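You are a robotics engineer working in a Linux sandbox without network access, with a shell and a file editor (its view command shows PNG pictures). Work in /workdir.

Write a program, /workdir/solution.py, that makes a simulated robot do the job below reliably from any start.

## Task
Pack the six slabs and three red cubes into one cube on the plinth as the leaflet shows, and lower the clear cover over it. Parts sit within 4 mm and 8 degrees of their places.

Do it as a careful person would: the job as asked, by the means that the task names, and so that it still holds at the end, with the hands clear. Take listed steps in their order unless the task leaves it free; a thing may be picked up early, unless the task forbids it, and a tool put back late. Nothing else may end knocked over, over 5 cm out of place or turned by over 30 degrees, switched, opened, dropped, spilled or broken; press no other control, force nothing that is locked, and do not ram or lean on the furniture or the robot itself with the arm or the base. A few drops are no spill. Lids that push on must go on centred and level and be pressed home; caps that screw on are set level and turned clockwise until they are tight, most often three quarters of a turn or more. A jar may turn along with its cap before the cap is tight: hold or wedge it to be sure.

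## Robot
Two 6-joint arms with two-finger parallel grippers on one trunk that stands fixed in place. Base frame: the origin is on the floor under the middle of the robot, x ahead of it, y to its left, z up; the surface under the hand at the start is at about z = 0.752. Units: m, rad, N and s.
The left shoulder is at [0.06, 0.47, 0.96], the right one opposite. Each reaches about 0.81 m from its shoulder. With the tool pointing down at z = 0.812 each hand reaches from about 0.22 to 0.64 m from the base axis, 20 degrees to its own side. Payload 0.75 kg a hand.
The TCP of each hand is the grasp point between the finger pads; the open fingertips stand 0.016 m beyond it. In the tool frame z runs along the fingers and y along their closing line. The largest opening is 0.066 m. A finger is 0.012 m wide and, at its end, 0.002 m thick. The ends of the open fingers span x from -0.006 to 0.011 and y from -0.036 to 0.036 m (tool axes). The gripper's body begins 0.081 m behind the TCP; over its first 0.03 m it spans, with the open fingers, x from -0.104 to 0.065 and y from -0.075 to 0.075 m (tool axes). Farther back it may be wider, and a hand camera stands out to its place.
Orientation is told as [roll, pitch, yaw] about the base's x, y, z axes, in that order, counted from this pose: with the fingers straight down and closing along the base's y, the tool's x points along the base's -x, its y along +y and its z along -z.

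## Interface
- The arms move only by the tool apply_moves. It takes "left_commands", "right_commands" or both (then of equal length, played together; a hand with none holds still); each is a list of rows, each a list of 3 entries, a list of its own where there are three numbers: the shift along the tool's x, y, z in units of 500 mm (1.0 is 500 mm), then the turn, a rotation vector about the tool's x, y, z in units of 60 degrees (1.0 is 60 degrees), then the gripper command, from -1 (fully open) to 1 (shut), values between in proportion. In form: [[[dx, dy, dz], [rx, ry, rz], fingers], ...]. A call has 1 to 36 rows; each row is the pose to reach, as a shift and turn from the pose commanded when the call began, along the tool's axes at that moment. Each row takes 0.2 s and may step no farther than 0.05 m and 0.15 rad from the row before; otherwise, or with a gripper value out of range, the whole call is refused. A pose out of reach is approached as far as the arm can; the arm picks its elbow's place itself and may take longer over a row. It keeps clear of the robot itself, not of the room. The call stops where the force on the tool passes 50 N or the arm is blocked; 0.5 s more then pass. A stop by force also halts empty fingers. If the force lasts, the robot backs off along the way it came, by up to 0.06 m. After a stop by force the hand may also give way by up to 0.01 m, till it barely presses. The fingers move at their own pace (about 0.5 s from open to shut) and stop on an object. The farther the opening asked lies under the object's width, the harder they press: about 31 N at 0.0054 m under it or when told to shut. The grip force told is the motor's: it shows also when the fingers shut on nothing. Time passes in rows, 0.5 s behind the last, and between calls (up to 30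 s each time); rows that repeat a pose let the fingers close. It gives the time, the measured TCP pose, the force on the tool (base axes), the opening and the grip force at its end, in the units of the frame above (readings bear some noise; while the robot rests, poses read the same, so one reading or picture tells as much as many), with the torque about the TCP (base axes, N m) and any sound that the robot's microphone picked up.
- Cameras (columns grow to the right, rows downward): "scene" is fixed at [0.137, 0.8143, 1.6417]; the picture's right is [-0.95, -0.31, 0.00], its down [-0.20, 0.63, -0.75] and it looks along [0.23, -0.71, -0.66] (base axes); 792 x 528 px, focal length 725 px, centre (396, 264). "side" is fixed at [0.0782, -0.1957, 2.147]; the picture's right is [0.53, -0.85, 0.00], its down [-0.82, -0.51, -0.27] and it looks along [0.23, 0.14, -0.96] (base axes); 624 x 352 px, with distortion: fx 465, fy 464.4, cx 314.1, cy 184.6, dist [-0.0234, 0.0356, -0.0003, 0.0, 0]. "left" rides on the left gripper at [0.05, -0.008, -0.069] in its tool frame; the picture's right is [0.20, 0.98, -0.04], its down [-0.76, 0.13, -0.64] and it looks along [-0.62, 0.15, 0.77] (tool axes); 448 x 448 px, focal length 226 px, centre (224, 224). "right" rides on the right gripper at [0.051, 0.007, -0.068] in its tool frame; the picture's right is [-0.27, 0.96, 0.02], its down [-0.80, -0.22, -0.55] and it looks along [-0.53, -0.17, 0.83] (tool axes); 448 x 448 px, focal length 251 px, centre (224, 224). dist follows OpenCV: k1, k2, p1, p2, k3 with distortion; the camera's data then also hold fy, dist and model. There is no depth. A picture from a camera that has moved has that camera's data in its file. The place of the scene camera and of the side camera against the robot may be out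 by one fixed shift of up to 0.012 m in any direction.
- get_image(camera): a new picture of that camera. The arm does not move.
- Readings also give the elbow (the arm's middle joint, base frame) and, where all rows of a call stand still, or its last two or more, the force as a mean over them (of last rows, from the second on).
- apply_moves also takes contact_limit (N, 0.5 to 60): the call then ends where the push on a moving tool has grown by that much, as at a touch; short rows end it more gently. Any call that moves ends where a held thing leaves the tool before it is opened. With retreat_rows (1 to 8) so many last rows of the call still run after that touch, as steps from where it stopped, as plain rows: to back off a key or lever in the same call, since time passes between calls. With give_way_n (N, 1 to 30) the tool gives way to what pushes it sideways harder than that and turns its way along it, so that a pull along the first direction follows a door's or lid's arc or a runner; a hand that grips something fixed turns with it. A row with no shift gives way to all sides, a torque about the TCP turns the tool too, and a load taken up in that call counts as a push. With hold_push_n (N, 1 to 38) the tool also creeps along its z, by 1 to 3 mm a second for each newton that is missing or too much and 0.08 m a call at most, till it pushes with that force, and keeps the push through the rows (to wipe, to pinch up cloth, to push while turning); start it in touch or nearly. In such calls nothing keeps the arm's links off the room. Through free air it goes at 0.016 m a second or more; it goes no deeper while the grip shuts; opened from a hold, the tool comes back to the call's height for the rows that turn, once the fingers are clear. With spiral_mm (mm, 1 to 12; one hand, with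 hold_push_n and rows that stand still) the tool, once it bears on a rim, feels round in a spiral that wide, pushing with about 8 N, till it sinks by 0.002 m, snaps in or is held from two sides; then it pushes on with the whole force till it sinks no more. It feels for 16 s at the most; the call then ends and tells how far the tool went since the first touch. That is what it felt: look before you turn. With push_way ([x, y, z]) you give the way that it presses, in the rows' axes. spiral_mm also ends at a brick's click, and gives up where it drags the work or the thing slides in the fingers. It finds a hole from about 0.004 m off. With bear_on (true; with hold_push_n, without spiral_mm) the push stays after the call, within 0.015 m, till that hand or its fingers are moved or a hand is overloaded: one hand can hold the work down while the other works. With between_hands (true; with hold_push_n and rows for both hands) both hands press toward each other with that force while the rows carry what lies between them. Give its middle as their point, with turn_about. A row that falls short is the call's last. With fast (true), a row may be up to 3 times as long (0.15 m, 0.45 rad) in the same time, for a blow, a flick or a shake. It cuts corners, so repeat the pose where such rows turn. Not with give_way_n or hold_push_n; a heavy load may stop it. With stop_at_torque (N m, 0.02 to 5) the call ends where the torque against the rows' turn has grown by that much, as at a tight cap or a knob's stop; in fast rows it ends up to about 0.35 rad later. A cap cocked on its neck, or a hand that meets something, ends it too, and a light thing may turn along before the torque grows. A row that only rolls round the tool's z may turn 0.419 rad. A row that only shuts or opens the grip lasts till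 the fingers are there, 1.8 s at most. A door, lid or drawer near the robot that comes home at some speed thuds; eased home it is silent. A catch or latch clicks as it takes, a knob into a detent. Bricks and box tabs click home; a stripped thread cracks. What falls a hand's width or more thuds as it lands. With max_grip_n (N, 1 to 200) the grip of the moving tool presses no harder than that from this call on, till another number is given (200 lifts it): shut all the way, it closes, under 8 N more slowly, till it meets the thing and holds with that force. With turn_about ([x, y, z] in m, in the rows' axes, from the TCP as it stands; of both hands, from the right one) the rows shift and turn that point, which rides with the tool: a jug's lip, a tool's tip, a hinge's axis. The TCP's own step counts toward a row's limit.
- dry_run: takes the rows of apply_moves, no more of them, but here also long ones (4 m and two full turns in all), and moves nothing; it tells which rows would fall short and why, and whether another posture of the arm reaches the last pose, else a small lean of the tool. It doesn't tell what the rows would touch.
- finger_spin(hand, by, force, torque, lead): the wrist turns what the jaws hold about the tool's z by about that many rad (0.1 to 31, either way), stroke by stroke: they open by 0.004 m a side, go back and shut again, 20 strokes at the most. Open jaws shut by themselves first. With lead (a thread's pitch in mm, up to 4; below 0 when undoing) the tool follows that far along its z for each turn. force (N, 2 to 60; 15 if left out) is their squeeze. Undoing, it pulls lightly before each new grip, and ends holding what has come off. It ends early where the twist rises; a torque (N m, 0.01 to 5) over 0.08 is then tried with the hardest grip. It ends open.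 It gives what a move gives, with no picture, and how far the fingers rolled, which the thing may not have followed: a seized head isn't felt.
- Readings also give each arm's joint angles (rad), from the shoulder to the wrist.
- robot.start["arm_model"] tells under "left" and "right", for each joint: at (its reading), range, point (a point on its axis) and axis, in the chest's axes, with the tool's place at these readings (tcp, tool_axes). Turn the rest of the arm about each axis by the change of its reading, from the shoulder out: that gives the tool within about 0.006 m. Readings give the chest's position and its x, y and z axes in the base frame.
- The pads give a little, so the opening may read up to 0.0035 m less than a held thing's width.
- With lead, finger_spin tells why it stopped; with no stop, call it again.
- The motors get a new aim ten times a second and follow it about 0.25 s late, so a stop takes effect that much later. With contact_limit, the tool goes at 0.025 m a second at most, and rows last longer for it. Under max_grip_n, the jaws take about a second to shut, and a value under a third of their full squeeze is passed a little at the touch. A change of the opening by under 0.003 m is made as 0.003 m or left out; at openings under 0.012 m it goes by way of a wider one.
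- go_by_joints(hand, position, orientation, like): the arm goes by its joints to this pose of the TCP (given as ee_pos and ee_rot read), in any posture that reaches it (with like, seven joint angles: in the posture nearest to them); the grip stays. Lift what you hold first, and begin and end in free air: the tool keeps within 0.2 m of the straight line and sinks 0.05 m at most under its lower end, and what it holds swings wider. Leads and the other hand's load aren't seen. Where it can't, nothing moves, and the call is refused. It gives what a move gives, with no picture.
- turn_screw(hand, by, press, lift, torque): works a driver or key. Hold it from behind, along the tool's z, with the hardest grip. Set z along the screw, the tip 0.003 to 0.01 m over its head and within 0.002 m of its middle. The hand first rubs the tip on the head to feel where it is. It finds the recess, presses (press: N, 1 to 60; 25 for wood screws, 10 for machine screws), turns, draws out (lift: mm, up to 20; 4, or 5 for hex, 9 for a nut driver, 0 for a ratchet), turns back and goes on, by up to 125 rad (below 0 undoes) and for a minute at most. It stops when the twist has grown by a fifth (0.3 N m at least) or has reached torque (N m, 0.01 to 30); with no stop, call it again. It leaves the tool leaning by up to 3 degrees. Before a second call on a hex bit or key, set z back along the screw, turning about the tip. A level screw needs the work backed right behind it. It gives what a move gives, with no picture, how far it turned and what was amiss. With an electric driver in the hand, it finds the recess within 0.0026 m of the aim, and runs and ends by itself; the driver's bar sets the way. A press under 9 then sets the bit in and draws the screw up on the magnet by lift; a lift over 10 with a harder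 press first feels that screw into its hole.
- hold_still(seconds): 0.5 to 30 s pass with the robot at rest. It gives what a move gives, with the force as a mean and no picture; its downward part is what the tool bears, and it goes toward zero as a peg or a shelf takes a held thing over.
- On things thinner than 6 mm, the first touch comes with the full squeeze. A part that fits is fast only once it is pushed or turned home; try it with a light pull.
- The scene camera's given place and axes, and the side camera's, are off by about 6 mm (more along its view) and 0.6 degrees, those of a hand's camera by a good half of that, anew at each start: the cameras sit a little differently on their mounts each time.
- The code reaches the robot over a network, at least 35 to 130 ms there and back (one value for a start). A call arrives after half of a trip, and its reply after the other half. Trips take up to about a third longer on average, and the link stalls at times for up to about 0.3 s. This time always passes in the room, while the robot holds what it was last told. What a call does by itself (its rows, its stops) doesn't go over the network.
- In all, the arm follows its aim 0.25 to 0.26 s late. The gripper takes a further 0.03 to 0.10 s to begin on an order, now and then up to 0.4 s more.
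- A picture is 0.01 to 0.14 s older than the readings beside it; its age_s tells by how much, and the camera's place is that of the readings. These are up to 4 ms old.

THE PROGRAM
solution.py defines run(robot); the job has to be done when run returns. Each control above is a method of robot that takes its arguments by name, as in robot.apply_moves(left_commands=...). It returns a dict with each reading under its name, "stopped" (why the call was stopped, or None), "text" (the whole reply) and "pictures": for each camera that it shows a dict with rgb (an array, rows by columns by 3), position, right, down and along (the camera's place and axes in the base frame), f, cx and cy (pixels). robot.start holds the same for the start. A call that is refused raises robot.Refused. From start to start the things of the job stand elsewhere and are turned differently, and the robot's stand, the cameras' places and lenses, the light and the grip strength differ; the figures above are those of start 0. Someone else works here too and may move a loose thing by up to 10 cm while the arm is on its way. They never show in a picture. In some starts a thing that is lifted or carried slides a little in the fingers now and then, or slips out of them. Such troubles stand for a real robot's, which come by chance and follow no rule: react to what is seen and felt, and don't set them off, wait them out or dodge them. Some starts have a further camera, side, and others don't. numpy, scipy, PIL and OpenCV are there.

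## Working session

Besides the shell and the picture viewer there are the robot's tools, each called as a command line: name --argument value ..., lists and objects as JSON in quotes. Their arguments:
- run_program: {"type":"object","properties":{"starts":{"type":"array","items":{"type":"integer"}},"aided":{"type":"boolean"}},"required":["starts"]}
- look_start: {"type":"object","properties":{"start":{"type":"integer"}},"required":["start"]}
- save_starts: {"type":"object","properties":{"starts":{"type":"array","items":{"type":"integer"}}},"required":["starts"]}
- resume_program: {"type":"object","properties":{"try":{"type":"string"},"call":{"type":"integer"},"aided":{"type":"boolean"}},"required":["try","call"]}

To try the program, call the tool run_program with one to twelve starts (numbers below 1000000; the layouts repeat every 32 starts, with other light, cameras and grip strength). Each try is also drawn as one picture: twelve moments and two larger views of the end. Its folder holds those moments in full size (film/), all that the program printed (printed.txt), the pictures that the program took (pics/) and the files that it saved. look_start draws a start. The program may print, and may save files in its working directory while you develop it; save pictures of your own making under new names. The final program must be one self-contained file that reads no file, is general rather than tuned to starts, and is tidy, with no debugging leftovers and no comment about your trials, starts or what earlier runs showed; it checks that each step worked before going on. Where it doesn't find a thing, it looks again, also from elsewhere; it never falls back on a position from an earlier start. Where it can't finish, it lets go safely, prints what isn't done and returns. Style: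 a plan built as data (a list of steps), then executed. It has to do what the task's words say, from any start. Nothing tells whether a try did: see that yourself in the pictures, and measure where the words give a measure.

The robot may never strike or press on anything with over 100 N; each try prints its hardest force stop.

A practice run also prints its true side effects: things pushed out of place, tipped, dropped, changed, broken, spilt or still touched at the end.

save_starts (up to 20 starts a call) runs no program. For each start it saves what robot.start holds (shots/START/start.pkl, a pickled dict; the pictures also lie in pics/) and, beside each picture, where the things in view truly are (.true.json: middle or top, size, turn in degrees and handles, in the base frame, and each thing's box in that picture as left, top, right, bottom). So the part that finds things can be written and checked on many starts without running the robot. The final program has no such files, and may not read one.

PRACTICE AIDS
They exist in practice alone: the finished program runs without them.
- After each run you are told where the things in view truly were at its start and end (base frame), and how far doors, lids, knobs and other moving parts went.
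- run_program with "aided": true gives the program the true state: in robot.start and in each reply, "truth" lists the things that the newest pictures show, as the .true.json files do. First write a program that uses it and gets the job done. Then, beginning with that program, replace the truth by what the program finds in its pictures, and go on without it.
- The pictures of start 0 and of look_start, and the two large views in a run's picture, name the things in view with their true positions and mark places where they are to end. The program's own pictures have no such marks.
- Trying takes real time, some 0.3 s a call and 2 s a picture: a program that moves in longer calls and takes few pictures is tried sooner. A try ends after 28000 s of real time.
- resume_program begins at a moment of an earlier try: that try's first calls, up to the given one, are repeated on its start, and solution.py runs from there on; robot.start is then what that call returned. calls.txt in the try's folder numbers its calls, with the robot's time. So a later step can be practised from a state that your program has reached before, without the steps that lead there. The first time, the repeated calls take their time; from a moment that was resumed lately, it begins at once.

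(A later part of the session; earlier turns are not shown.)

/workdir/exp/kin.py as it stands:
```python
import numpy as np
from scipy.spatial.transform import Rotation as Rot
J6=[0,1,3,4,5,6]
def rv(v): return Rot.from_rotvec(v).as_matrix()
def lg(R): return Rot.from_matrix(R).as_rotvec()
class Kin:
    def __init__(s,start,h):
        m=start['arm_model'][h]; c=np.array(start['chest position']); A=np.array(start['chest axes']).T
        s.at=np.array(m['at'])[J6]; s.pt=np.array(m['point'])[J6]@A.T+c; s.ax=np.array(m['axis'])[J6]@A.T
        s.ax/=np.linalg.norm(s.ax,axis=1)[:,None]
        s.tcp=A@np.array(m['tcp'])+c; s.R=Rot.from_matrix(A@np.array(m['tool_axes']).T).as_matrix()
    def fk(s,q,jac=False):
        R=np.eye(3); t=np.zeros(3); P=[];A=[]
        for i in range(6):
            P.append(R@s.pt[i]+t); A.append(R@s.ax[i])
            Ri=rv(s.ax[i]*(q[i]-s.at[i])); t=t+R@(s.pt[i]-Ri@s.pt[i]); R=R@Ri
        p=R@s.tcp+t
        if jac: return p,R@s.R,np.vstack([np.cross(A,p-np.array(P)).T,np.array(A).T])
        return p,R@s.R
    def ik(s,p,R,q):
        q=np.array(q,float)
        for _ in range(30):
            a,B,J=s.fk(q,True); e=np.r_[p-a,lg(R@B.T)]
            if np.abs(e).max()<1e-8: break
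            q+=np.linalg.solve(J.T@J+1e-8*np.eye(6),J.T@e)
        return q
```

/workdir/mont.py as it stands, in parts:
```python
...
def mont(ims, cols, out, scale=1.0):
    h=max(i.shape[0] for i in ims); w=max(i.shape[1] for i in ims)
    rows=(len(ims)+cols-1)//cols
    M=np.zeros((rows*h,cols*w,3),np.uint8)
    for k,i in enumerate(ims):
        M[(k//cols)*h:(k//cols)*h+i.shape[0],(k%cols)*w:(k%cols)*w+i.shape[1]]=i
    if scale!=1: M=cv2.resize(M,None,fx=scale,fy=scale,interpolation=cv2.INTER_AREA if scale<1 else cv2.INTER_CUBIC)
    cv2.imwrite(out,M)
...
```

run_program --starts '[0,1,2,3,4,5,6,7,9,10,11,14]' --aided true

```text
start 0: the program ran to its end; ended at 95 s after 69 calls; force stops 0; side effects: none; picture: runs/005_start0/film.png
truly, at the start (base frame, m): cube puzzle plinth middle [0.483, -0.007, 0.764], turned -95.0 degrees; cream slab middle [0.491, -0.121, 0.773], turned -77.0 degrees; red cube middle [0.435, 0.195, 0.775], turned 65.0 degrees; red cube middle [0.431, 0.13, 0.775], turned -50.0 degrees; green slab middle [0.608, 0.157, 0.787], turned -92.0 degrees; blue slab middle [0.505, 0.229, 0.787], turned 69.0 degrees; cream slab middle [0.424, -0.233, 0.775], turned 77.0 degrees; green slab middle [0.591, 0.075, 0.787], turned 173.0 degrees; blue slab middle [0.434, 0.257, 0.787], turned 52.0 degrees; red cube middle [0.607, 0.213, 0.775], turned 166.0 degrees; clear cover middle [0.519, -0.256, 0.815], turned 85.0 degrees; yellow square middle [0.471, 0.678, 0.757], turned -52.0 degrees; purple small triangle middle [0.475, 0.753, 0.757], turned -12.0 degrees; purple parts board middle [0.485, -0.215, 0.758], turned -92.0 degrees; teal small triangle middle [0.471, 0.603, 0.766], turned -82.0 degrees; blue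 large triangle middle [0.58, 0.761, 0.757], turned -89.0 degrees
truly, at the end (base frame, m): cube puzzle plinth middle [0.483, -0.007, 0.764], turned -95.0 degrees; cream slab middle [0.491, -0.121, 0.773], turned -77.0 degrees; red cube middle [0.435, 0.195, 0.775], turned 65.0 degrees; red cube middle [0.431, 0.13, 0.775], turned -50.0 degrees; green slab middle [0.608, 0.157, 0.787], turned -92.0 degrees; blue slab middle [0.505, 0.229, 0.787], turned 69.0 degrees; cream slab middle [0.424, -0.233, 0.775], turned 77.0 degrees; green slab middle [0.591, 0.075, 0.787], turned 173.0 degrees; blue slab middle [0.434, 0.257, 0.787], turned 52.0 degrees; red cube middle [0.607, 0.213, 0.775], turned 166.0 degrees; clear cover middle [0.519, -0.256, 0.815], turned 85.0 degrees; small corner cube piece middle [0.473, 0.406, 0.763], turned -59.0 degrees; zigzag cube piece middle [0.488, 0.51, 0.763], turned -148.0 degrees; cherry puzzle frame middle [0.555, -0.409, 0.789], turned -8.0 degrees; code card middle [0.485, -0.568, 0.753], turned -84.0 degrees; upper cherry bar middle [0.554, -0.413, 0.777], turned 37.0 degrees
home right [ 5. 27. -3. -2.  1.  6.] 1.7 None
home left [-4. 29. -4. -0.  7. -3.] 3.5 None

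start 1: the program ran to its end; ended at 89 s after 69 calls; force stops 0; side effects: none; picture: runs/005_start1/film.png
truly, at the start (base frame, m): cube puzzle plinth middle [0.482, -0.02, 0.761], turned 168.0 degrees; cream slab middle [0.437, -0.171, 0.772], turned -108.0 degrees; red cube middle [0.417, 0.141, 0.772], turned 27.0 degrees; red cube middle [0.392, 0.18, 0.761], turned -53.0 degrees; green slab middle [0.448, 0.209, 0.784], turned -40.0 degrees; blue slab middle [0.581, 0.243, 0.784], turned -143.0 degrees; cream slab middle [0.368, -0.283, 0.766], turned 136.0 degrees; green slab middle [0.551, 0.199, 0.784], turned 154.0 degrees; blue slab middle [0.502, 0.175, 0.784], turned -95.0 degrees; red cube middle [0.487, 0.105, 0.772], turned -83.0 degrees; clear cover middle [0.505, -0.207, 0.809], turned -109.0 degrees; purple parts board middle [0.487, -0.207, 0.755], turned -112.0 degrees; cherry puzzle frame middle [0.511, -0.398, 0.784], turned -9.0 degrees; upper cherry bar middle [0.511, -0.402, 0.773], turned 36.0 degrees; lower cherry bar middle [0.51, -0.402, 0.773], turned -54.0 degrees; purple parts board middle [0.503, 0.175, 0.755], turned -99.0 degrees
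truly, at the end (base frame, m): cube puzzle plinth middle [0.482, -0.02, 0.761], turned 168.0 degrees; cream slab middle [0.437, -0.171, 0.772], turned -108.0 degrees; red cube middle [0.417, 0.141, 0.772], turned 27.0 degrees; red cube middle [0.392, 0.18, 0.761], turned -53.0 degrees; green slab middle [0.448, 0.209, 0.784], turned -40.0 degrees; blue slab middle [0.581, 0.243, 0.784], turned -143.0 degrees; cream slab middle [0.368, -0.283, 0.766], turned 136.0 degrees; green slab middle [0.551, 0.199, 0.784], turned 154.0 degrees; blue slab middle [0.502, 0.175, 0.784], turned -95.0 degrees; red cube middle [0.487, 0.105, 0.772], turned -83.0 degrees; clear cover middle [0.505, -0.207, 0.809], turned -109.0 degrees; small corner cube piece middle [0.445, 0.427, 0.759], turned -122.0 degrees; zigzag cube piece middle [0.457, 0.513, 0.759], turned -94.0 degrees; cherry puzzle frame middle [0.511, -0.398, 0.784], turned -9.0 degrees; ell-shaped cube piece middle [0.454, 0.342, 0.769], turned -116.0 degrees; upper cherry bar middle [0.511, -0.402, 0.773], turned 36.0 degrees
home right [ 5. 29. -3. -0.  3. -1.] 1.5 None
home left [ 6. 28. -5.  2.  5.  0.] 3.2 None

start 2: the program ran to its end; ended at 92 s after 69 calls; force stops 0; side effects: none; picture: runs/005_start2/film.png
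truly, at the start (base frame, m): cube puzzle plinth middle [0.392, 0.046, 0.769], turned -13.0 degrees; cream slab middle [0.398, -0.078, 0.78], turned 71.0 degrees; red cube middle [0.604, 0.28, 0.78], turned -28.0 degrees; red cube middle [0.384, 0.201, 0.769], turned 19.0 degrees; green slab middle [0.532, 0.211, 0.791], turned 10.0 degrees; blue slab middle [0.454, 0.225, 0.791], turned -22.0 degrees; cream slab middle [0.414, -0.226, 0.78], turned -6.0 degrees; green slab middle [0.602, 0.208, 0.791], turned -127.0 degrees; blue slab middle [0.452, 0.293, 0.791], turned 157.0 degrees; red cube middle [0.427, 0.147, 0.78], turned -172.0 degrees; clear cover middle [0.509, -0.189, 0.817], turned -141.0 degrees; purple parts board middle [0.427, -0.146, 0.763], turned -58.0 degrees; purple parts board middle [0.514, 0.221, 0.763], turned -99.0 degrees; ell-shaped cube piece middle [0.472, 0.389, 0.768], turned -72.0 degrees; cherry puzzle frame middle [0.503, -0.35, 0.795], turned -11.0 degrees; upper cherry bar middle [0.502, -0.354, 0.782], turned 34.0 degrees
truly, at the end (base frame, m): cube puzzle plinth middle [0.392, 0.046, 0.769], turned -13.0 degrees; cream slab middle [0.398, -0.078, 0.78], turned 71.0 degrees; red cube middle [0.604, 0.28, 0.78], turned -28.0 degrees; red cube middle [0.384, 0.201, 0.769], turned 19.0 degrees; green slab middle [0.532, 0.211, 0.791], turned 10.0 degrees; blue slab middle [0.454, 0.225, 0.791], turned -22.0 degrees; cream slab middle [0.414, -0.226, 0.78], turned -6.0 degrees; green slab middle [0.602, 0.208, 0.791], turned -127.0 degrees; blue slab middle [0.452, 0.293, 0.791], turned 157.0 degrees; red cube middle [0.427, 0.147, 0.78], turned -172.0 degrees; clear cover middle [0.509, -0.189, 0.817], turned -141.0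 degrees; small corner cube piece middle [0.452, 0.472, 0.778], turned -135.0 degrees; code card middle [0.424, -0.506, 0.759], turned -87.0 degrees; ell-shaped cube piece middle [0.472, 0.389, 0.768], turned -72.0 degrees; cherry puzzle frame middle [0.503, -0.35, 0.795], turned -11.0 degrees; upper cherry bar middle [0.502, -0.354, 0.782], turned 34.0 degrees
truly, parts that move: timer dial turns from 0 (shut) to 355 (open) degrees: 0 at the start, 0 to 0 on the way, 0 at the end
home right [ 6. 26. -4.  2.  3.  6.] 1.7 None
home left [ 3. 24. -4. -0.  1.  4.] 3.2 None

start 3: the program ran to its end; ended at 91 s after 69 calls; force stops 0; side effects: none; picture: runs/005_start3/film.png
truly, at the start (base frame, m): cube puzzle plinth middle [0.408, -0.04, 0.754], turned -165.0 degrees; cream slab middle [0.432, -0.18, 0.765], turned 8.0 degrees; red cube middle [0.469, 0.046, 0.754], turned 148.0 degrees; red cube middle [0.427, 0.2, 0.765], turned 101.0 degrees; green slab middle [0.486, 0.16, 0.777], turned -165.0 degrees; blue slab middle [0.478, 0.215, 0.777], turned 15.0 degrees; cream slab middle [0.406, -0.259, 0.765], turned -58.0 degrees; green slab middle [0.582, 0.136, 0.777], turned 151.0 degrees; blue slab middle [0.561, 0.212, 0.777], turned -119.0 degrees; red cube middle [0.526, 0.119, 0.765], turned -152.0 degrees; clear cover middle [0.539, -0.259, 0.805], turned 39.0 degrees; purple parts board middle [0.475, -0.223, 0.747], turned -94.0 degrees; purple parts board middle [0.506, 0.161, 0.747], turned -88.0 degrees; ell-shaped cube piece middle [0.464, 0.307, 0.751], turned -85.0 degrees; cherry puzzle frame middle [0.547, -0.424, 0.778], turned -7.0 degrees; upper cherry bar middle [0.547, -0.428, 0.766], turned 38.0 degrees
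truly, at the end (base frame, m): cube puzzle plinth middle [0.408, -0.04, 0.754], turned -165.0 degrees; cream slab middle [0.432, -0.18, 0.765], turned 8.0 degrees; red cube middle [0.469, 0.046, 0.754], turned 148.0 degrees; red cube middle [0.427, 0.2, 0.765], turned 101.0 degrees; green slab middle [0.486, 0.16, 0.777], turned -165.0 degrees; blue slab middle [0.478, 0.215, 0.777], turned 15.0 degrees; cream slab middle [0.406, -0.259, 0.765], turned -58.0 degrees; green slab middle [0.582, 0.136, 0.777], turned 151.0 degrees; blue slab middle [0.561, 0.212, 0.777], turned -119.0 degrees; red cube middle [0.526, 0.119, 0.765], turned -152.0 degrees; clear cover middle [0.539, -0.259, 0.805], turned 39.0 degrees; small corner cube piece middle [0.442, 0.385, 0.751], turned -83.0 degrees; cherry puzzle frame middle [0.547, -0.424, 0.778], turned -7.0 degrees; ell-shaped cube piece middle [0.464, 0.307, 0.751], turned -85.0 degrees; upper cherry bar middle [0.547, -0.428, 0.766], turned 38.0 degrees; lower cherry bar middle [0.547, -0.428, 0.766], turned -52.0 degrees
home right [ 5. 29. -4.  3.  3.  4.] 1.5 None
home left [ 3. 25. -4. -0.  1.  2.] 3.2 None

start 4: the program ran to its end; ended at 92 s after 69 calls; force stops 0; side effects: none; picture: runs/005_start4/film.png
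truly, at the start (base frame, m): cube puzzle plinth middle [0.454, 0.068, 0.755], turned 67.0 degrees; cream slab middle [0.422, -0.088, 0.765], turned 50.0 degrees; red cube middle [0.553, 0.284, 0.765], turned 8.0 degrees; red cube middle [0.492, 0.312, 0.765], turned 74.0 degrees; green slab middle [0.595, 0.271, 0.777], turned 105.0 degrees; blue slab middle [0.415, 0.254, 0.777], turned -3.0 degrees; cream slab middle [0.467, -0.157, 0.765], turned -117.0 degrees; green slab middle [0.596, 0.182, 0.777], turned -75.0 degrees; blue slab middle [0.509, 0.261, 0.777], turned -170.0 degrees; red cube middle [0.415, 0.199, 0.765], turned -65.0 degrees; clear cover middle [0.566, -0.164, 0.803], turned 97.0 degrees; ell-shaped cube piece middle [0.454, 0.403, 0.754], turned -58.0 degrees; purple parts board middle [0.51, 0.239, 0.748], turned -103.0 degrees; left-screw cube piece middle [0.549, 0.366, 0.765], turned 22.0 degrees; small corner cube piece middle [0.421, 0.485, 0.754], turned -70.0 degrees; three-way cube piece middle [0.618, 0.427, 0.765], turned -116.0 degrees
truly, at the end (base frame, m): cube puzzle plinth middle [0.454, 0.068, 0.755], turned 67.0 degrees; cream slab middle [0.422, -0.088, 0.765], turned 50.0 degrees; red cube middle [0.553, 0.284, 0.765], turned 8.0 degrees; red cube middle [0.492, 0.312, 0.765], turned 74.0 degrees; green slab middle [0.595, 0.271, 0.777], turned 105.0 degrees; blue slab middle [0.415, 0.254, 0.777], turned -3.0 degrees; cream slab middle [0.467, -0.157, 0.765], turned -117.0 degrees; green slab middle [0.596, 0.182, 0.777], turned -75.0 degrees; blue slab middle [0.509, 0.261, 0.777], turned -170.0 degrees; red cube middle [0.415, 0.199, 0.765], turned -65.0 degrees; clear cover middle [0.566, -0.164, 0.803],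 turned 97.0 degrees; small corner cube piece middle [0.421, 0.485, 0.754], turned -70.0 degrees; zigzag cube piece middle [0.433, 0.577, 0.754], turned -104.0 degrees; code card middle [0.515, -0.491, 0.745], turned -80.0 degrees; tee-shaped cube piece middle [0.522, 0.581, 0.764], turned -31.0 degrees; left-screw cube piece middle [0.549, 0.366, 0.765], turned 22.0 degrees
truly, parts that move: timer dial turns from 0 (shut) to 355 (open) degrees: 0 at the start, 0 to 0 on the way, 0 at the end
home right [ 6. 29. -5. -0.  1.  7.] 1.9 None
home left [ 5. 28. -2. -3. -7.  4.] 3.2 None

start 5: the program ran to its end; ended at 91 s after 69 calls; force stops 0; side effects: none; picture: runs/005_start5/film.png
truly, at the start (base frame, m): cube puzzle plinth middle [0.492, -0.054, 0.755], turned -13.0 degrees; cream slab middle [0.387, -0.199, 0.766], turned 81.0 degrees; red cube middle [0.387, 0.15, 0.766], turned -161.0 degrees; red cube middle [0.369, 0.097, 0.766], turned -58.0 degrees; green slab middle [0.553, 0.114, 0.777], turned 53.0 degrees; blue slab middle [0.455, 0.183, 0.777], turned -67.0 degrees; cream slab middle [0.387, -0.29, 0.766], turned 117.0 degrees; green slab middle [0.524, 0.042, 0.777], turned -24.0 degrees; blue slab middle [0.451, 0.123, 0.777], turned 5.0 degrees; red cube middle [0.452, 0.064, 0.766], turned 131.0 degrees; clear cover middle [0.511, -0.191, 0.803], turned 124.0 degrees; purple parts board middle [0.468, 0.116, 0.749], turned -101.0 degrees; ell-shaped cube piece middle [0.42, 0.288, 0.763], turned -98.0 degrees; left-screw cube piece middle [0.492, 0.269, 0.762], turned 161.0 degrees; purple parts board middle [0.464, -0.238, 0.749], turned -91.0 degrees; small corner cube piece middle [0.38, 0.379, 0.753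], turned -103.0 degrees
truly, at the end (base frame, m): cube puzzle plinth middle [0.492, -0.054, 0.755], turned -13.0 degrees; cream slab middle [0.387, -0.199, 0.766], turned 81.0 degrees; red cube middle [0.387, 0.15, 0.766], turned -161.0 degrees; red cube middle [0.369, 0.097, 0.766], turned -58.0 degrees; green slab middle [0.553, 0.114, 0.777], turned 53.0 degrees; blue slab middle [0.455, 0.183, 0.777], turned -67.0 degrees; cream slab middle [0.387, -0.29, 0.766], turned 117.0 degrees; green slab middle [0.524, 0.042, 0.777], turned -24.0 degrees; blue slab middle [0.451, 0.123, 0.777], turned 5.0 degrees; red cube middle [0.452, 0.064, 0.766], turned 131.0 degrees; clear cover middle [0.511, -0.191, 0.803], turned 124.0 degrees; zigzag cube piece middle [0.392, 0.443, 0.754], turned -45.0 degrees; small corner cube piece middle [0.38, 0.379, 0.753], turned -103.0 degrees; teal small triangle middle [0.369, 0.559, 0.748], turned -78.0 degrees; tee-shaped cube piece middle [0.471, 0.472, 0.754], turned -34.0 degrees; cherry puzzle frame middle [0.515, -0.445, 0.779], turned -5.0 degrees
home right [ 7. 25. -5. -0.  5. 10.] 1.7 None
home left [ 6. 25. -4. -2.  4.  9.] 3.4 None

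start 6: the program ran to its end; ended at 94 s after 69 calls; force stops 0; side effects: none; picture: runs/005_start6/film.png
truly, at the start (base frame, m): 
truly, at the end (base frame, m): 
home right [ 3. 23. -1. -2.  3.  1.] 1.6 None
home left [ 2. 26. -4.  2. -6.  0.] 3.0 None

start 7: the program ran to its end; ended at 93 s after 69 calls; force stops 0; side effects: none; picture: runs/005_start7/film.png
truly, at the start (base frame, m): cube puzzle plinth middle [0.465, 0.023, 0.756], turned -68.0 degrees; cream slab middle [0.431, -0.14, 0.767], turned 7.0 degrees; red cube middle [0.419, 0.286, 0.767], turned 43.0 degrees; red cube middle [0.449, 0.215, 0.767], turned -66.0 degrees; green slab middle [0.597, 0.279, 0.78], turned 56.0 degrees; blue slab middle [0.595, 0.145, 0.78], turned -179.0 degrees; cream slab middle [0.425, -0.221, 0.767], turned -26.0 degrees; green slab middle [0.499, 0.289, 0.78], turned 90.0 degrees; blue slab middle [0.501, 0.228, 0.78], turned -66.0 degrees; red cube middle [0.582, 0.222, 0.767], turned 50.0 degrees; clear cover middle [0.56, -0.157, 0.808], turned -164.0 degrees; purple parts board middle [0.503, 0.228, 0.748], turned -88.0 degrees; purple parts board middle [0.505, -0.166, 0.748], turned -72.0 degrees; ell-shaped cube piece middle [0.464, 0.391, 0.753], turned -46.0 degrees; left-screw cube piece middle [0.55, 0.358, 0.761], turned 67.0 degrees
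truly, at the end (base frame, m): cube puzzle plinth middle [0.465, 0.023, 0.756], turned -68.0 degrees; cream slab middle [0.431, -0.14, 0.767], turned 7.0 degrees; red cube middle [0.419, 0.286, 0.767], turned 43.0 degrees; red cube middle [0.449, 0.215, 0.767], turned -66.0 degrees; green slab middle [0.597, 0.279, 0.78], turned 56.0 degrees; blue slab middle [0.595, 0.145, 0.78], turned -179.0 degrees; cream slab middle [0.425, -0.221, 0.767], turned -26.0 degrees; green slab middle [0.499, 0.289, 0.78], turned 90.0 degrees; blue slab middle [0.501, 0.228, 0.78], turned -66.0 degrees; red cube middle [0.582, 0.222, 0.767], turned 50.0 degrees; clear cover middle [0.56, -0.157, 0.808], turned -164.0 degrees; small corner cube piece middle [0.439, 0.464, 0.752], turned -80.0 degrees; ell-shaped cube piece middle [0.464, 0.391, 0.753], turned -46.0 degrees; zigzag cube piece middle [0.448, 0.547, 0.753], turned -98.0 degrees; code card middle [0.471, -0.518, 0.744], turned -82.0 degrees; cherry puzzle frame middle [0.538, -0.358, 0.779], turned -7.0 degrees
truly, parts that move: timer dial turns from 0 (shut) to 355 (open) degrees: 0 at the start, 0 to 0 on the way, 0 at the end
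home right [ 3. 28. -2. -0.  6.  4.] 1.9 None
home left [ 3. 24. -2. -2.  3.  2.] 3.6 None

start 9: the program ran to its end; ended at 93 s after 69 calls; force stops 0; side effects: none; picture: runs/005_start9/film.png
truly, at the start (base frame, m): cube puzzle plinth middle [0.492, -0.039, 0.768], turned -86.0 degrees; cream slab middle [0.505, -0.188, 0.779], turned -179.0 degrees; red cube middle [0.462, 0.203, 0.779], turned -68.0 degrees; red cube middle [0.43, 0.176, 0.779], turned 99.0 degrees; green slab middle [0.566, 0.185, 0.791], turned 3.0 degrees; blue slab middle [0.512, 0.209, 0.791], turned -16.0 degrees; cream slab middle [0.428, -0.304, 0.779], turned 166.0 degrees; green slab middle [0.518, 0.144, 0.791], turned -15.0 degrees; blue slab middle [0.585, 0.13, 0.791], turned -158.0 degrees; red cube middle [0.508, 0.104, 0.779], turned 84.0 degrees; clear cover middle [0.524, -0.282, 0.816], turned -116.0 degrees; yellow square middle [0.458, 0.661, 0.761], turned -52.0 degrees; purple small triangle middle [0.463, 0.736, 0.761], turned -12.0 degrees; teal small triangle middle [0.453, 0.585, 0.761], turned -82.0 degrees; blue large triangle middle [0.568, 0.743, 0.761], turned -89.0 degrees; tangram tray middle [0.564, 0.627, 0.761], turned -86.0 degrees
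truly, at the end (base frame, m): cube puzzle plinth middle [0.492, -0.039, 0.768], turned -86.0 degrees; cream slab middle [0.505, -0.188, 0.779], turned -179.0 degrees; red cube middle [0.462, 0.203, 0.779], turned -68.0 degrees; red cube middle [0.43, 0.176, 0.779], turned 99.0 degrees; green slab middle [0.566, 0.185, 0.791], turned 3.0 degrees; blue slab middle [0.512, 0.209, 0.791], turned -16.0 degrees; cream slab middle [0.428, -0.304, 0.779], turned 166.0 degrees; green slab middle [0.518, 0.144, 0.791], turned -15.0 degrees; blue slab middle [0.585, 0.13, 0.791], turned -158.0 degrees; red cube middle [0.508, 0.104, 0.779], turned 84.0 degrees; clear cover middle [0.524, -0.282, 0.816], turned -116.0 degrees; small corner cube piece middle [0.445, 0.394, 0.767], turned -54.0 degrees; zigzag cube piece middle [0.459, 0.485, 0.766], turned 86.0 degrees; cherry puzzle frame middle [0.537, -0.426, 0.793], turned -8.0 degrees; upper cherry bar middle [0.536, -0.43, 0.782], turned 37.0 degrees; lower cherry bar middle [0.536, -0.43, 0.782], turned -53.0 degrees
home right [ 2. 24.  0.  5.  1.  0.] 1.7 None
home left [-5. 25. -4. -0.  5. -2.] 3.5 None

start 10: the program ran to its end; ended at 90 s after 69 calls; force stops 0; side effects: none; picture: runs/005_start10/film.png
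truly, at the start (base frame, m): cube puzzle plinth middle [0.442, -0.015, 0.763], turned -48.0 degrees; cream slab middle [0.428, -0.148, 0.774], turned -179.0 degrees; red cube middle [0.461, 0.233, 0.774], turned 138.0 degrees; red cube middle [0.43, 0.175, 0.774], turned -75.0 degrees; green slab middle [0.613, 0.197, 0.785], turned -17.0 degrees; blue slab middle [0.538, 0.221, 0.785], turned -145.0 degrees; cream slab middle [0.384, -0.24, 0.769], turned -152.0 degrees; green slab middle [0.5, 0.13, 0.785], turned 43.0 degrees; blue slab middle [0.551, 0.082, 0.785], turned 77.0 degrees; red cube middle [0.585, 0.152, 0.774], turned 147.0 degrees; clear cover middle [0.542, -0.209, 0.81], turned -54.0 degrees; yellow square middle [0.512, 0.69, 0.756], turned -56.0 degrees; purple small triangle middle [0.522, 0.765, 0.756], turned -16.0 degrees; teal small triangle middle [0.502, 0.615, 0.756], turned -86.0 degrees; tangram tray middle [0.615, 0.649, 0.756], turned -90.0 degrees; blue large triangle middle [0.627, 0.764, 0.756], turned -93.0 degrees
truly, at the end (base frame, m): cube puzzle plinth middle [0.442, -0.015, 0.763], turned -48.0 degrees; cream slab middle [0.428, -0.148, 0.774], turned -179.0 degrees; red cube middle [0.461, 0.233, 0.774], turned 138.0 degrees; red cube middle [0.43, 0.175, 0.774], turned -75.0 degrees; green slab middle [0.613, 0.197, 0.785], turned -17.0 degrees; blue slab middle [0.538, 0.221, 0.785], turned -145.0 degrees; cream slab middle [0.384, -0.24, 0.769], turned -152.0 degrees; green slab middle [0.5, 0.13, 0.785], turned 43.0 degrees; blue slab middle [0.551, 0.082, 0.785], turned 77.0 degrees; red cube middle [0.585, 0.152, 0.774], turned 147.0 degrees; clear cover middle [0.542, -0.209, 0.81], turned -54.0 degrees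; cherry puzzle frame middle [0.515, -0.4, 0.788], turned -12.0 degrees; code card middle [0.434, -0.554, 0.753], turned -88.0 degrees; upper cherry bar middle [0.514, -0.404, 0.776], turned 33.0 degrees; lower cherry bar middle [0.514, -0.404, 0.776], turned -57.0 degrees; small corner cube piece middle [0.502, 0.42, 0.761], turned -75.0 degrees
truly, parts that move: timer dial turns from 0 (shut) to 355 (open) degrees: 0 at the start, 0 to 0 on the way, 0 at the end
home right [ 5. 27. -4. -0.  8.  7.] 1.9 None
home left [-6. 25. -1.  3.  0. -8.] 3.5 None

start 11: the program ran to its end; ended at 95 s after 69 calls; force stops 0; side effects: none; picture: runs/005_start11/film.png
truly, at the start (base frame, m): cube puzzle plinth middle [0.506, 0.101, 0.765], turned -178.0 degrees; cream slab middle [0.494, -0.011, 0.775], turned -13.0 degrees; red cube middle [0.548, 0.328, 0.775], turned -160.0 degrees; red cube middle [0.417, 0.39, 0.765], turned 28.0 degrees; green slab middle [0.501, 0.316, 0.787], turned 151.0 degrees; blue slab middle [0.596, 0.241, 0.787], turned 146.0 degrees; cream slab middle [0.404, -0.141, 0.775], turned 11.0 degrees; green slab middle [0.438, 0.306, 0.787], turned -106.0 degrees; blue slab middle [0.587, 0.297, 0.787], turned -25.0 degrees; red cube middle [0.501, 0.222, 0.775], turned 113.0 degrees; clear cover middle [0.548, -0.122, 0.812], turned 164.0 degrees; purple parts board middle [0.513, -0.099, 0.758], turned -107.0 degrees; purple parts board middle [0.514, 0.288, 0.758], turned -104.0 degrees; ell-shaped cube piece middle [0.469, 0.465, 0.764], turned -85.0 degrees; left-screw cube piece middle [0.542, 0.444, 0.772], turned 83.0 degrees; cherry puzzle frame middle [0.546, -0.277, 0.788], turned -7.0 degrees
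truly, at the end (base frame, m): cube puzzle plinth middle [0.506, 0.101, 0.765], turned -178.0 degrees; cream slab middle [0.494, -0.011, 0.775], turned -13.0 degrees; red cube middle [0.548, 0.328, 0.775], turned -160.0 degrees; red cube middle [0.417, 0.39, 0.765], turned 28.0 degrees; green slab middle [0.501, 0.316, 0.787], turned 151.0 degrees; blue slab middle [0.596, 0.241, 0.787], turned 146.0 degrees; cream slab middle [0.404, -0.141, 0.775], turned 11.0 degrees; green slab middle [0.438, 0.306, 0.787], turned -106.0 degrees; blue slab middle [0.587, 0.297, 0.787], turned -25.0 degrees; red cube middle [0.501, 0.222, 0.775], turned 113.0 degrees; clear cover middle [0.548, -0.122, 0.812], turned 164.0 degrees; ell-shaped cube piece middle [0.469, 0.465, 0.764], turned -85.0 degrees; small corner cube piece middle [0.438, 0.546, 0.764], turned -74.0 degrees; timer dial middle [0.484, -0.587, 0.801], turned to 0.0 degrees (shut 0.0, open 355.0); code card middle [0.48, -0.437, 0.754], turned -82.0 degrees; timer middle [0.484, -0.587, 0.77], turned -105.0 degrees
truly, parts that move: timer dial turns from 0 (shut) to 355 (open) degrees: 0 at the start, 0 to 0 on the way, 0 at the end
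home right [ 6. 27. -2.  2.  6.  7.] 2.0 None
home left [ 6. 28. -5. -0. -4.  2.] 3.5 None

start 14: the program ran to its end; ended at 93 s after 69 calls; force stops 0; side effects: none; picture: runs/005_start14/film.png
truly, at the start (base frame, m): cube puzzle plinth middle [0.41, 0.03, 0.753], turned 36.0 degrees; cream slab middle [0.452, -0.122, 0.763], turned -107.0 degrees; red cube middle [0.369, 0.186, 0.753], turned 67.0 degrees; red cube middle [0.535, 0.161, 0.763], turned 97.0 degrees; green slab middle [0.533, 0.273, 0.776], turned 91.0 degrees; blue slab middle [0.474, 0.182, 0.776], turned 46.0 degrees; cream slab middle [0.509, -0.205, 0.763], turned 39.0 degrees; green slab middle [0.493, 0.28, 0.776], turned 92.0 degrees; blue slab middle [0.574, 0.2, 0.776], turned 70.0 degrees; red cube middle [0.394, 0.254, 0.763], turned 49.0 degrees; clear cover middle [0.551, -0.092, 0.803], turned -73.0 degrees; purple parts board middle [0.485, 0.232, 0.745], turned -90.0 degrees; ell-shaped cube piece middle [0.418, 0.401, 0.75], turned -68.0 degrees; left-screw cube piece middle [0.498, 0.372, 0.759], turned 26.0 degrees; purple parts board middle [0.511, -0.141, 0.745], turned -76.0 degrees; small corner cube piece middle [0.389, 0.476, 0.759], turned -76.0 degrees
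truly, at the end (base frame, m): cube puzzle plinth middle [0.41, 0.03, 0.753], turned 36.0 degrees; cream slab middle [0.452, -0.122, 0.763], turned -107.0 degrees; red cube middle [0.369, 0.186, 0.753], turned 67.0 degrees; red cube middle [0.535, 0.161, 0.763], turned 97.0 degrees; green slab middle [0.533, 0.273, 0.776], turned 91.0 degrees; blue slab middle [0.474, 0.182, 0.776], turned 46.0 degrees; cream slab middle [0.509, -0.205, 0.763], turned 39.0 degrees; green slab middle [0.493, 0.28, 0.776], turned 92.0 degrees; blue slab middle [0.574, 0.2, 0.776], turned 70.0 degrees; red cube middle [0.394, 0.254, 0.763], turned 49.0 degrees; clear cover middle [0.551, -0.092, 0.803], turned -73.0 degrees; small corner cube piece middle [0.389, 0.476, 0.759], turned -76.0 degrees; ell-shaped cube piece middle [0.418, 0.401, 0.75], turned -68.0 degrees; zigzag cube piece middle [0.389, 0.563, 0.75], turned -94.0 degrees; left-screw cube piece middle [0.498, 0.372, 0.759], turned 26.0 degrees; code card middle [0.497, -0.497, 0.741], turned -78.0 degrees
truly, parts that move: timer dial turns from 0 (shut) to 355 (open) degrees: 0 at the start, 0 to 0 on the way, 0 at the end
home right [ 5. 30. -5.  2.  5.  3.] 1.7 None
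home left [ 6. 28. -4. -0. -4.  4.] 3.2 None
```

```bash
cd /workdir
cat > exp/data.py <<'E'
import pickle,numpy as np,glob,json
STARTS=[0,1,2,3,4,5,6,7,9,10,11,14]
def load(s,run='005'):
    L=pickle.load(open(f'/workdir/runs/{run}_start{s}/log.pkl','rb'))
    T={}
    for e in L:
        for t in e['o'].get('truth') or []: T[(t['name'],tuple(t['centre']))]=t
    P={e['tag'][4:]:(list(e['o']['pictures'].values())[0],e['last']) for e in L if e['tag'].startswith('pic')}
    return L[0]['o'],P,list(T.values())
E
python3 - <<'E'
import sys; sys.path.insert(0,'exp')
from data import *; from mont import mont
import cv2
ims=[];names={}
for s in STARTS:
    st,P,T=load(s)
    ims.append(P['left survey 4'][0]['rgb'][:300,:,::-1])
    for t in T: names.setdefault(t['name'],[]).append(t)
mont(ims,4,'tmp/a.png')
for n,ts in names.items():
    c=np.array([t['centre'] for t in ts]); print(n,len(ts),c.min(0),c.max(0),ts[0]['size'],ts[0]['tilt'],ts[0]['foot_top_z'])
a=cv2.imread('runs/003_start0/pics/105_right.png')[:230]; b=cv2.imread('runs/003_start0/pics/083_left.png')[:230]; c=cv2.imread('runs/003_start0/pics/098_right.png')[30:260,140:364];d=cv2.imread('runs/003_start0/pics/096_right.png')[:230,:224]
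m=np.vstack([a,b,np.hstack([c,d])]); m=(255*(m/255.)**0.6).astype(np.uint8)
cv2.imwrite('tmp/b.png',cv2.resize(m,None,fx=2.2,fy=2.2,interpolation=cv2.INTER_CUBIC))
E
```

```text
cube puzzle plinth 12 [ 0.392 -0.054  0.753] [0.506 0.101 0.769] [0.113, 0.113, 0.025] 0 [0.752, 0.777]
cream slab 24 [ 0.368 -0.304  0.763] [ 0.509 -0.011  0.78 ] [0.049, 0.049, 0.025] 19 [0.752, 0.794]
red cube 36 [0.369 0.046 0.753] [0.607 0.39  0.78 ] [0.024, 0.024, 0.025] 0 [0.763, 0.787]
green slab 24 [0.438 0.042 0.776] [0.613 0.316 0.791] [0.049, 0.024, 0.049] 0 [0.763, 0.812]
blue slab 24 [0.415 0.082 0.776] [0.596 0.317 0.791] [0.024, 0.049, 0.049] 0 [0.763, 0.812]
clear cover 12 [ 0.505 -0.282  0.803] [ 0.572 -0.087  0.817] [0.085, 0.085, 0.103] 0 [0.763, 0.866]
yellow square 3 [0.458 0.661 0.756] [0.512 0.69  0.761] [0.055, 0.055, 0.009] 0 [0.752, 0.761]
purple small triangle 3 [0.463 0.736 0.756] [0.522 0.765 0.761] [0.027, 0.054, 0.009] 0 [0.752, 0.761]
purple parts board 24 [ 0.427 -0.238  0.745] [0.54  0.288 0.763] [0.173, 0.205, 0.011] 0 [0.752, 0.763]
teal small triangle 6 [0.369 0.559 0.745] [0.502 0.615 0.766] [0.055, 0.027, 0.009] 90 [0.752, 0.78]
blue large triangle 3 [0.568 0.743 0.756] [0.627 0.764 0.761] [0.055, 0.11, 0.009] 0 [0.752, 0.761]
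cherry puzzle frame 12 [ 0.503 -0.445  0.776] [ 0.59  -0.277  0.795] [0.073, 0.011, 0.073] 7 [0.752, 0.826]
code card 11 [ 0.424 -0.585  0.741] [ 0.543 -0.437  0.759] [0.127, 0.076, 0.002] 0 [0.752, 0.755]
upper cherry bar 12 [ 0.502 -0.449  0.765] [ 0.589 -0.28   0.782] [0.173, 0.018, 0.029] 8 [0.752, 0.802]
lower cherry bar 12 [ 0.502 -0.45   0.765] [ 0.589 -0.281  0.782] [0.173, 0.018, 0.029] 9 [0.752, 0.802]
small corner cube piece 12 [0.38  0.379 0.751] [0.502 0.546 0.778] [0.043, 0.043, 0.021] 0 [0.752, 0.773]
zigzag cube piece 11 [0.389 0.443 0.75 ] [0.502 0.639 0.768] [0.056, 0.037, 0.021] 0 [0.752, 0.773]
ell-shaped cube piece 11 [0.418 0.288 0.75 ] [0.505 0.465 0.769] [0.056, 0.037, 0.021] 0 [0.752, 0.773]
left-screw cube piece 12 [0.492 0.269 0.759] [0.592 0.444 0.778] [0.038, 0.038, 0.038] 0 [0.752, 0.79]
three-way cube piece 10 [0.57  0.286 0.759] [0.661 0.427 0.778] [0.038, 0.038, 0.038] 0 [0.752, 0.79]
block cube leaflet 12 [ 0.698 -0.136  0.865] [0.759 0.027 0.887] [0.413, 0.19, 0.261] 0 [0.752, 1.013]
tee-shaped cube piece 6 [0.471 0.472 0.75 ] [0.562 0.583 0.766] [0.056, 0.037, 0.021] 0 [0.752, 0.773]Traceback (most recent call last):
  File "<stdin>", line 11, in <module>
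KeyError: 'size'
```

View /workdir/tmp/a.png

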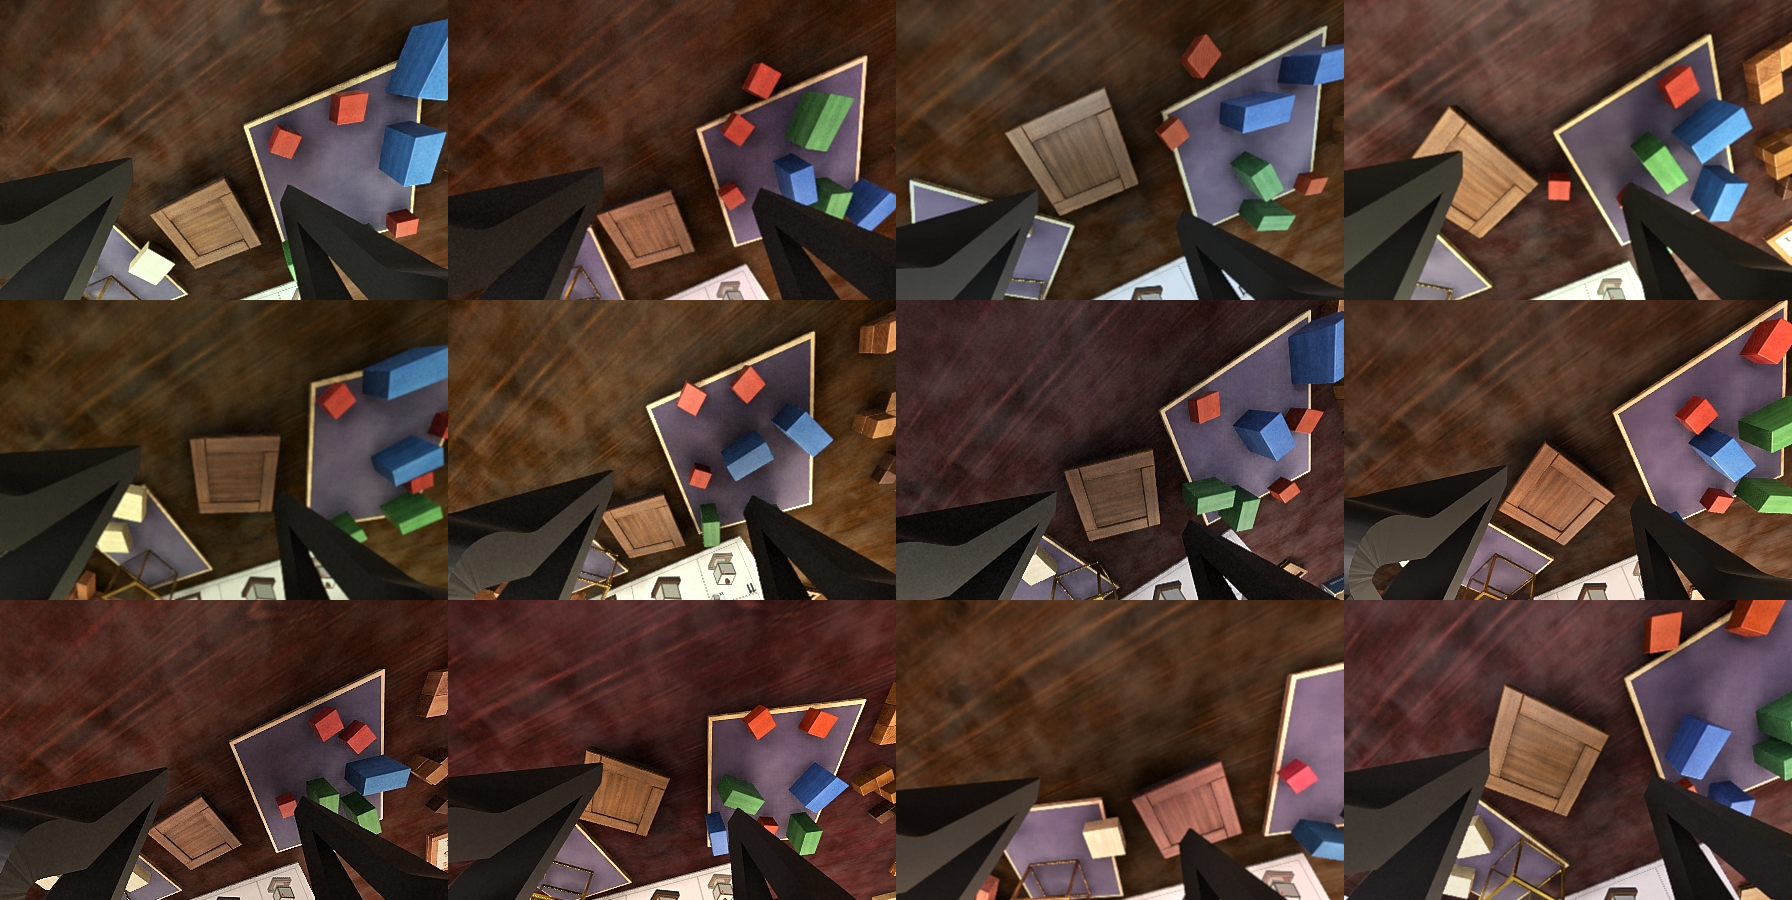

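View /workdir/tmp/b.png

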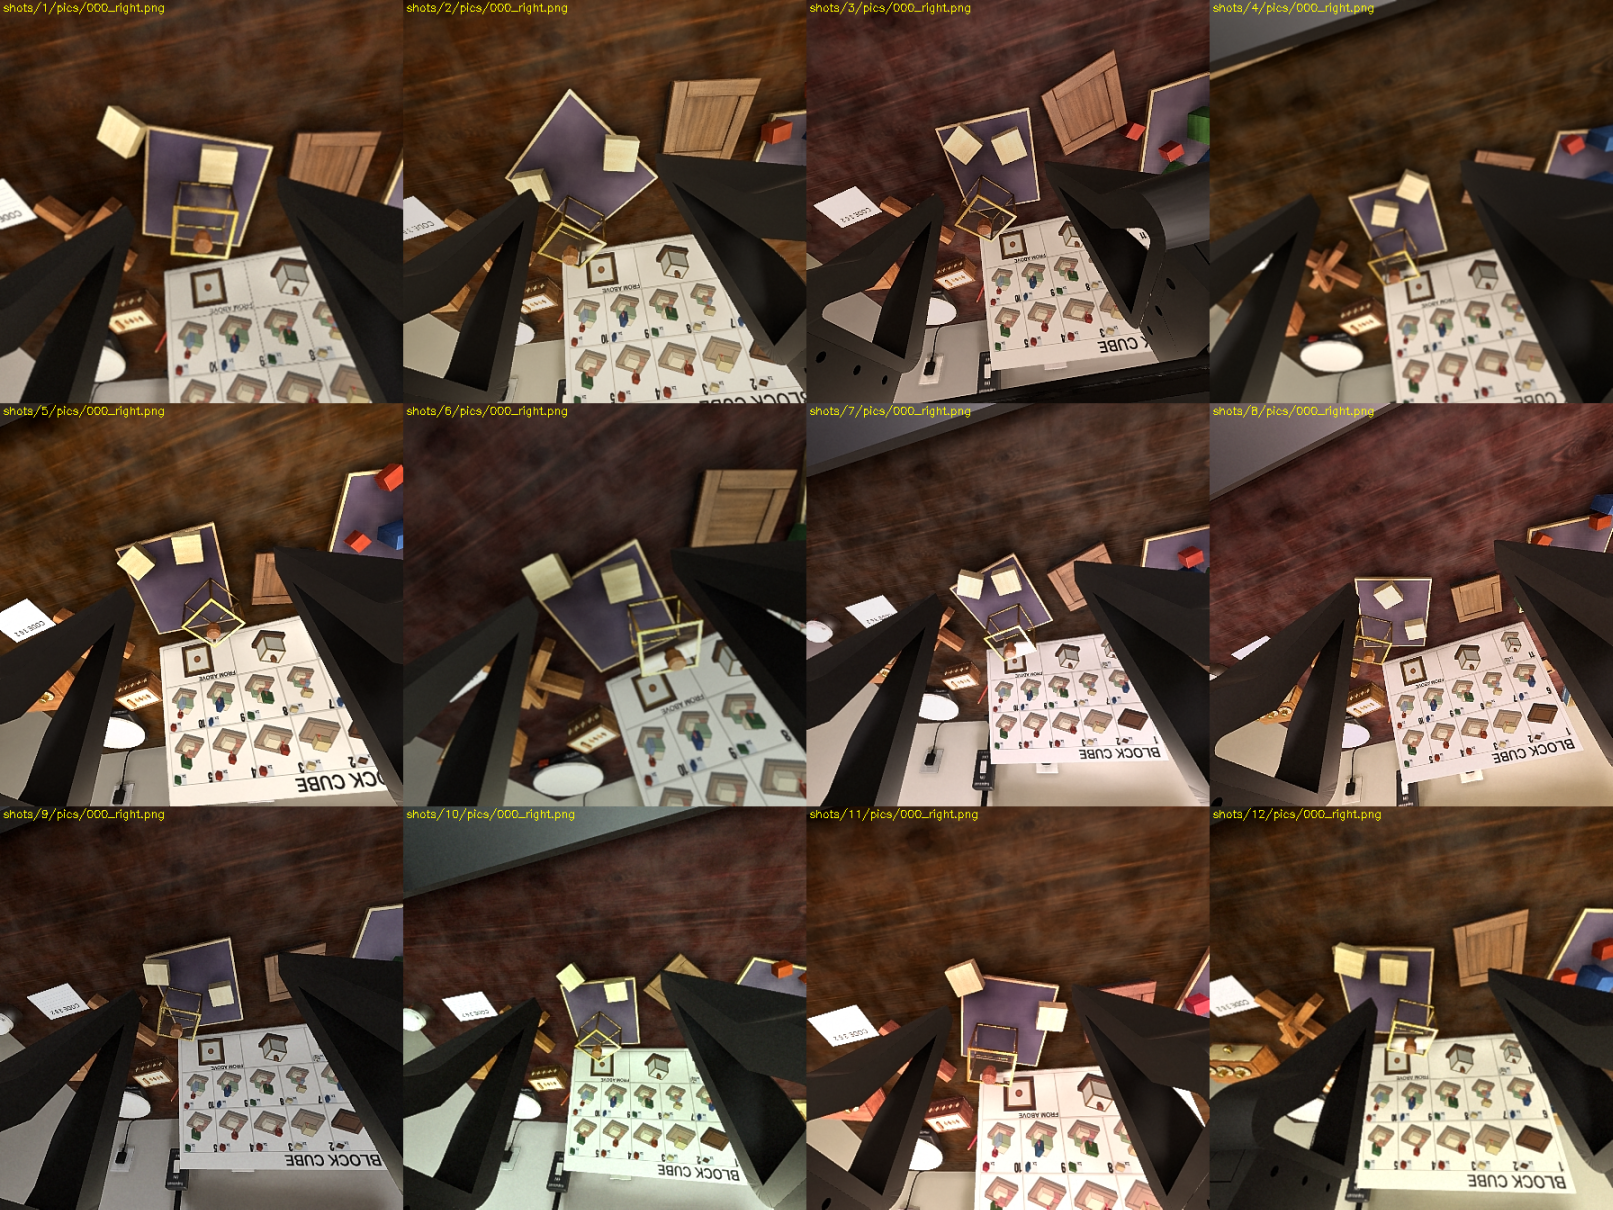

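```bash
cd /workdir; python3 - <<'E'
import sys; sys.path.insert(0,'exp')
from data import *
import cv2
a=cv2.imread('runs/003_start0/pics/105_right.png')[:230]; b=cv2.imread('runs/003_start0/pics/083_left.png')[:230]; c=cv2.imread('runs/003_start0/pics/098_right.png')[30:260,140:364];d=cv2.imread('runs/003_start0/pics/096_right.png')[:230,:224]
e=cv2.imread('shots/3/pics/000_scene.png')[298:528,420:644]; f=cv2.imread('shots/4/pics/000_scene.png')[280:510,300:524]
m=np.vstack([np.hstack([a,b]),np.hstack([c,d,e,f])]); m=(255*(m/255.)**0.6).astype(np.uint8)
cv2.imwrite('tmp/c.png',cv2.resize(m,None,fx=1.9,fy=1.9,interpolation=cv2.INTER_CUBIC))
for s in STARTS:
    st,P,T=load(s); d={t['name']:t for t in T}
    if 'cube puzzle plinth' in d:
        p=d['cube puzzle plinth']; l=d['block cube leaflet']; k=p['size'][0]/.11
        print(s,p['centre'],round(k,3),*[(np.array(d[n]['size'])/k*1000).round(1) for n in('cube puzzle plinth','green slab','clear cover')],l['centre'],l['size'],l['yaw'])
E
```

```text
0 [0.483, -0.007, 0.764] 1.027 [110.  110.   24.3] [47.7 23.4 47.7] [ 82.7  82.7 100.3] [0.755, -0.11, 0.883] [0.413, 0.19, 0.261] -92.0
1 [0.482, -0.02, 0.761] 0.964 [110.  110.   23.9] [47.7 23.9 47.7] [ 84.1  84.1 101.7] [0.728, -0.119, 0.872] [0.391, 0.179, 0.247] -88.0
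2 [0.392, 0.046, 0.769] 0.982 [110.  110.   24.4] [47.9 23.4 47.9] [ 83.5  83.5 100.8] [0.718, -0.063, 0.887] [0.409, 0.187, 0.258] -95.0
3 [0.408, -0.04, 0.754] 1.045 [110.  110.   23.9] [47.8 23.9 47.8] [ 83.2  83.2 101.4] [0.741, -0.122, 0.866] [0.396, 0.182, 0.25] -91.0
4 [0.454, 0.068, 0.755] 0.973 [110.  110.   23.6] [47.3 23.6 48.3] [ 83.3  83.3 100.7] [0.754, -0.017, 0.875] [0.416, 0.191, 0.263] -88.0
5 [0.492, -0.054, 0.755] 0.945 [110.  110.   24.3] [47.6 23.3 47.6] [ 83.6  83.6 101.5] [0.698, -0.136, 0.874] [0.412, 0.189, 0.261] -88.0
6 [0.456, 0.055, 0.761] 1.036 [110.  110.   24.1] [47.3 24.1 48.2] [ 83.   83.  100.4] [0.759, -0.005, 0.88] [0.416, 0.191, 0.263] -83.0
7 [0.465, 0.023, 0.756] 1.073 [110.  110.   24.2] [47.5 23.3 48.5] [ 83.   83.  101.6] [0.748, -0.06, 0.865] [0.388, 0.178, 0.245] -88.0
9 [0.492, -0.039, 0.768] 0.964 [110.  110.   23.9] [47.7 23.9 47.7] [ 83.   83.  100.7] [0.738, -0.129, 0.885] [0.408, 0.187, 0.257] -92.0
10 [0.442, -0.015, 0.763] 0.945 [110.  110.   24.3] [47.6 23.3 48.7] [ 83.6  83.6 101.5] [0.736, -0.117, 0.88] [0.407, 0.186, 0.257] -96.0
11 [0.506, 0.101, 0.765] 0.964 [110.  110.   23.9] [47.7 23.9 47.7] [ 83.   83.  101.7] [0.739, 0.027, 0.883] [0.411, 0.188, 0.26] -90.0
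14 [0.41, 0.03, 0.753] 1.045 [110.  110.   23.9] [47.8 23.9 47.8] [ 83.2  83.2 101.4] [0.751, -0.025, 0.867] [0.401, 0.184, 0.253] -89.0
```

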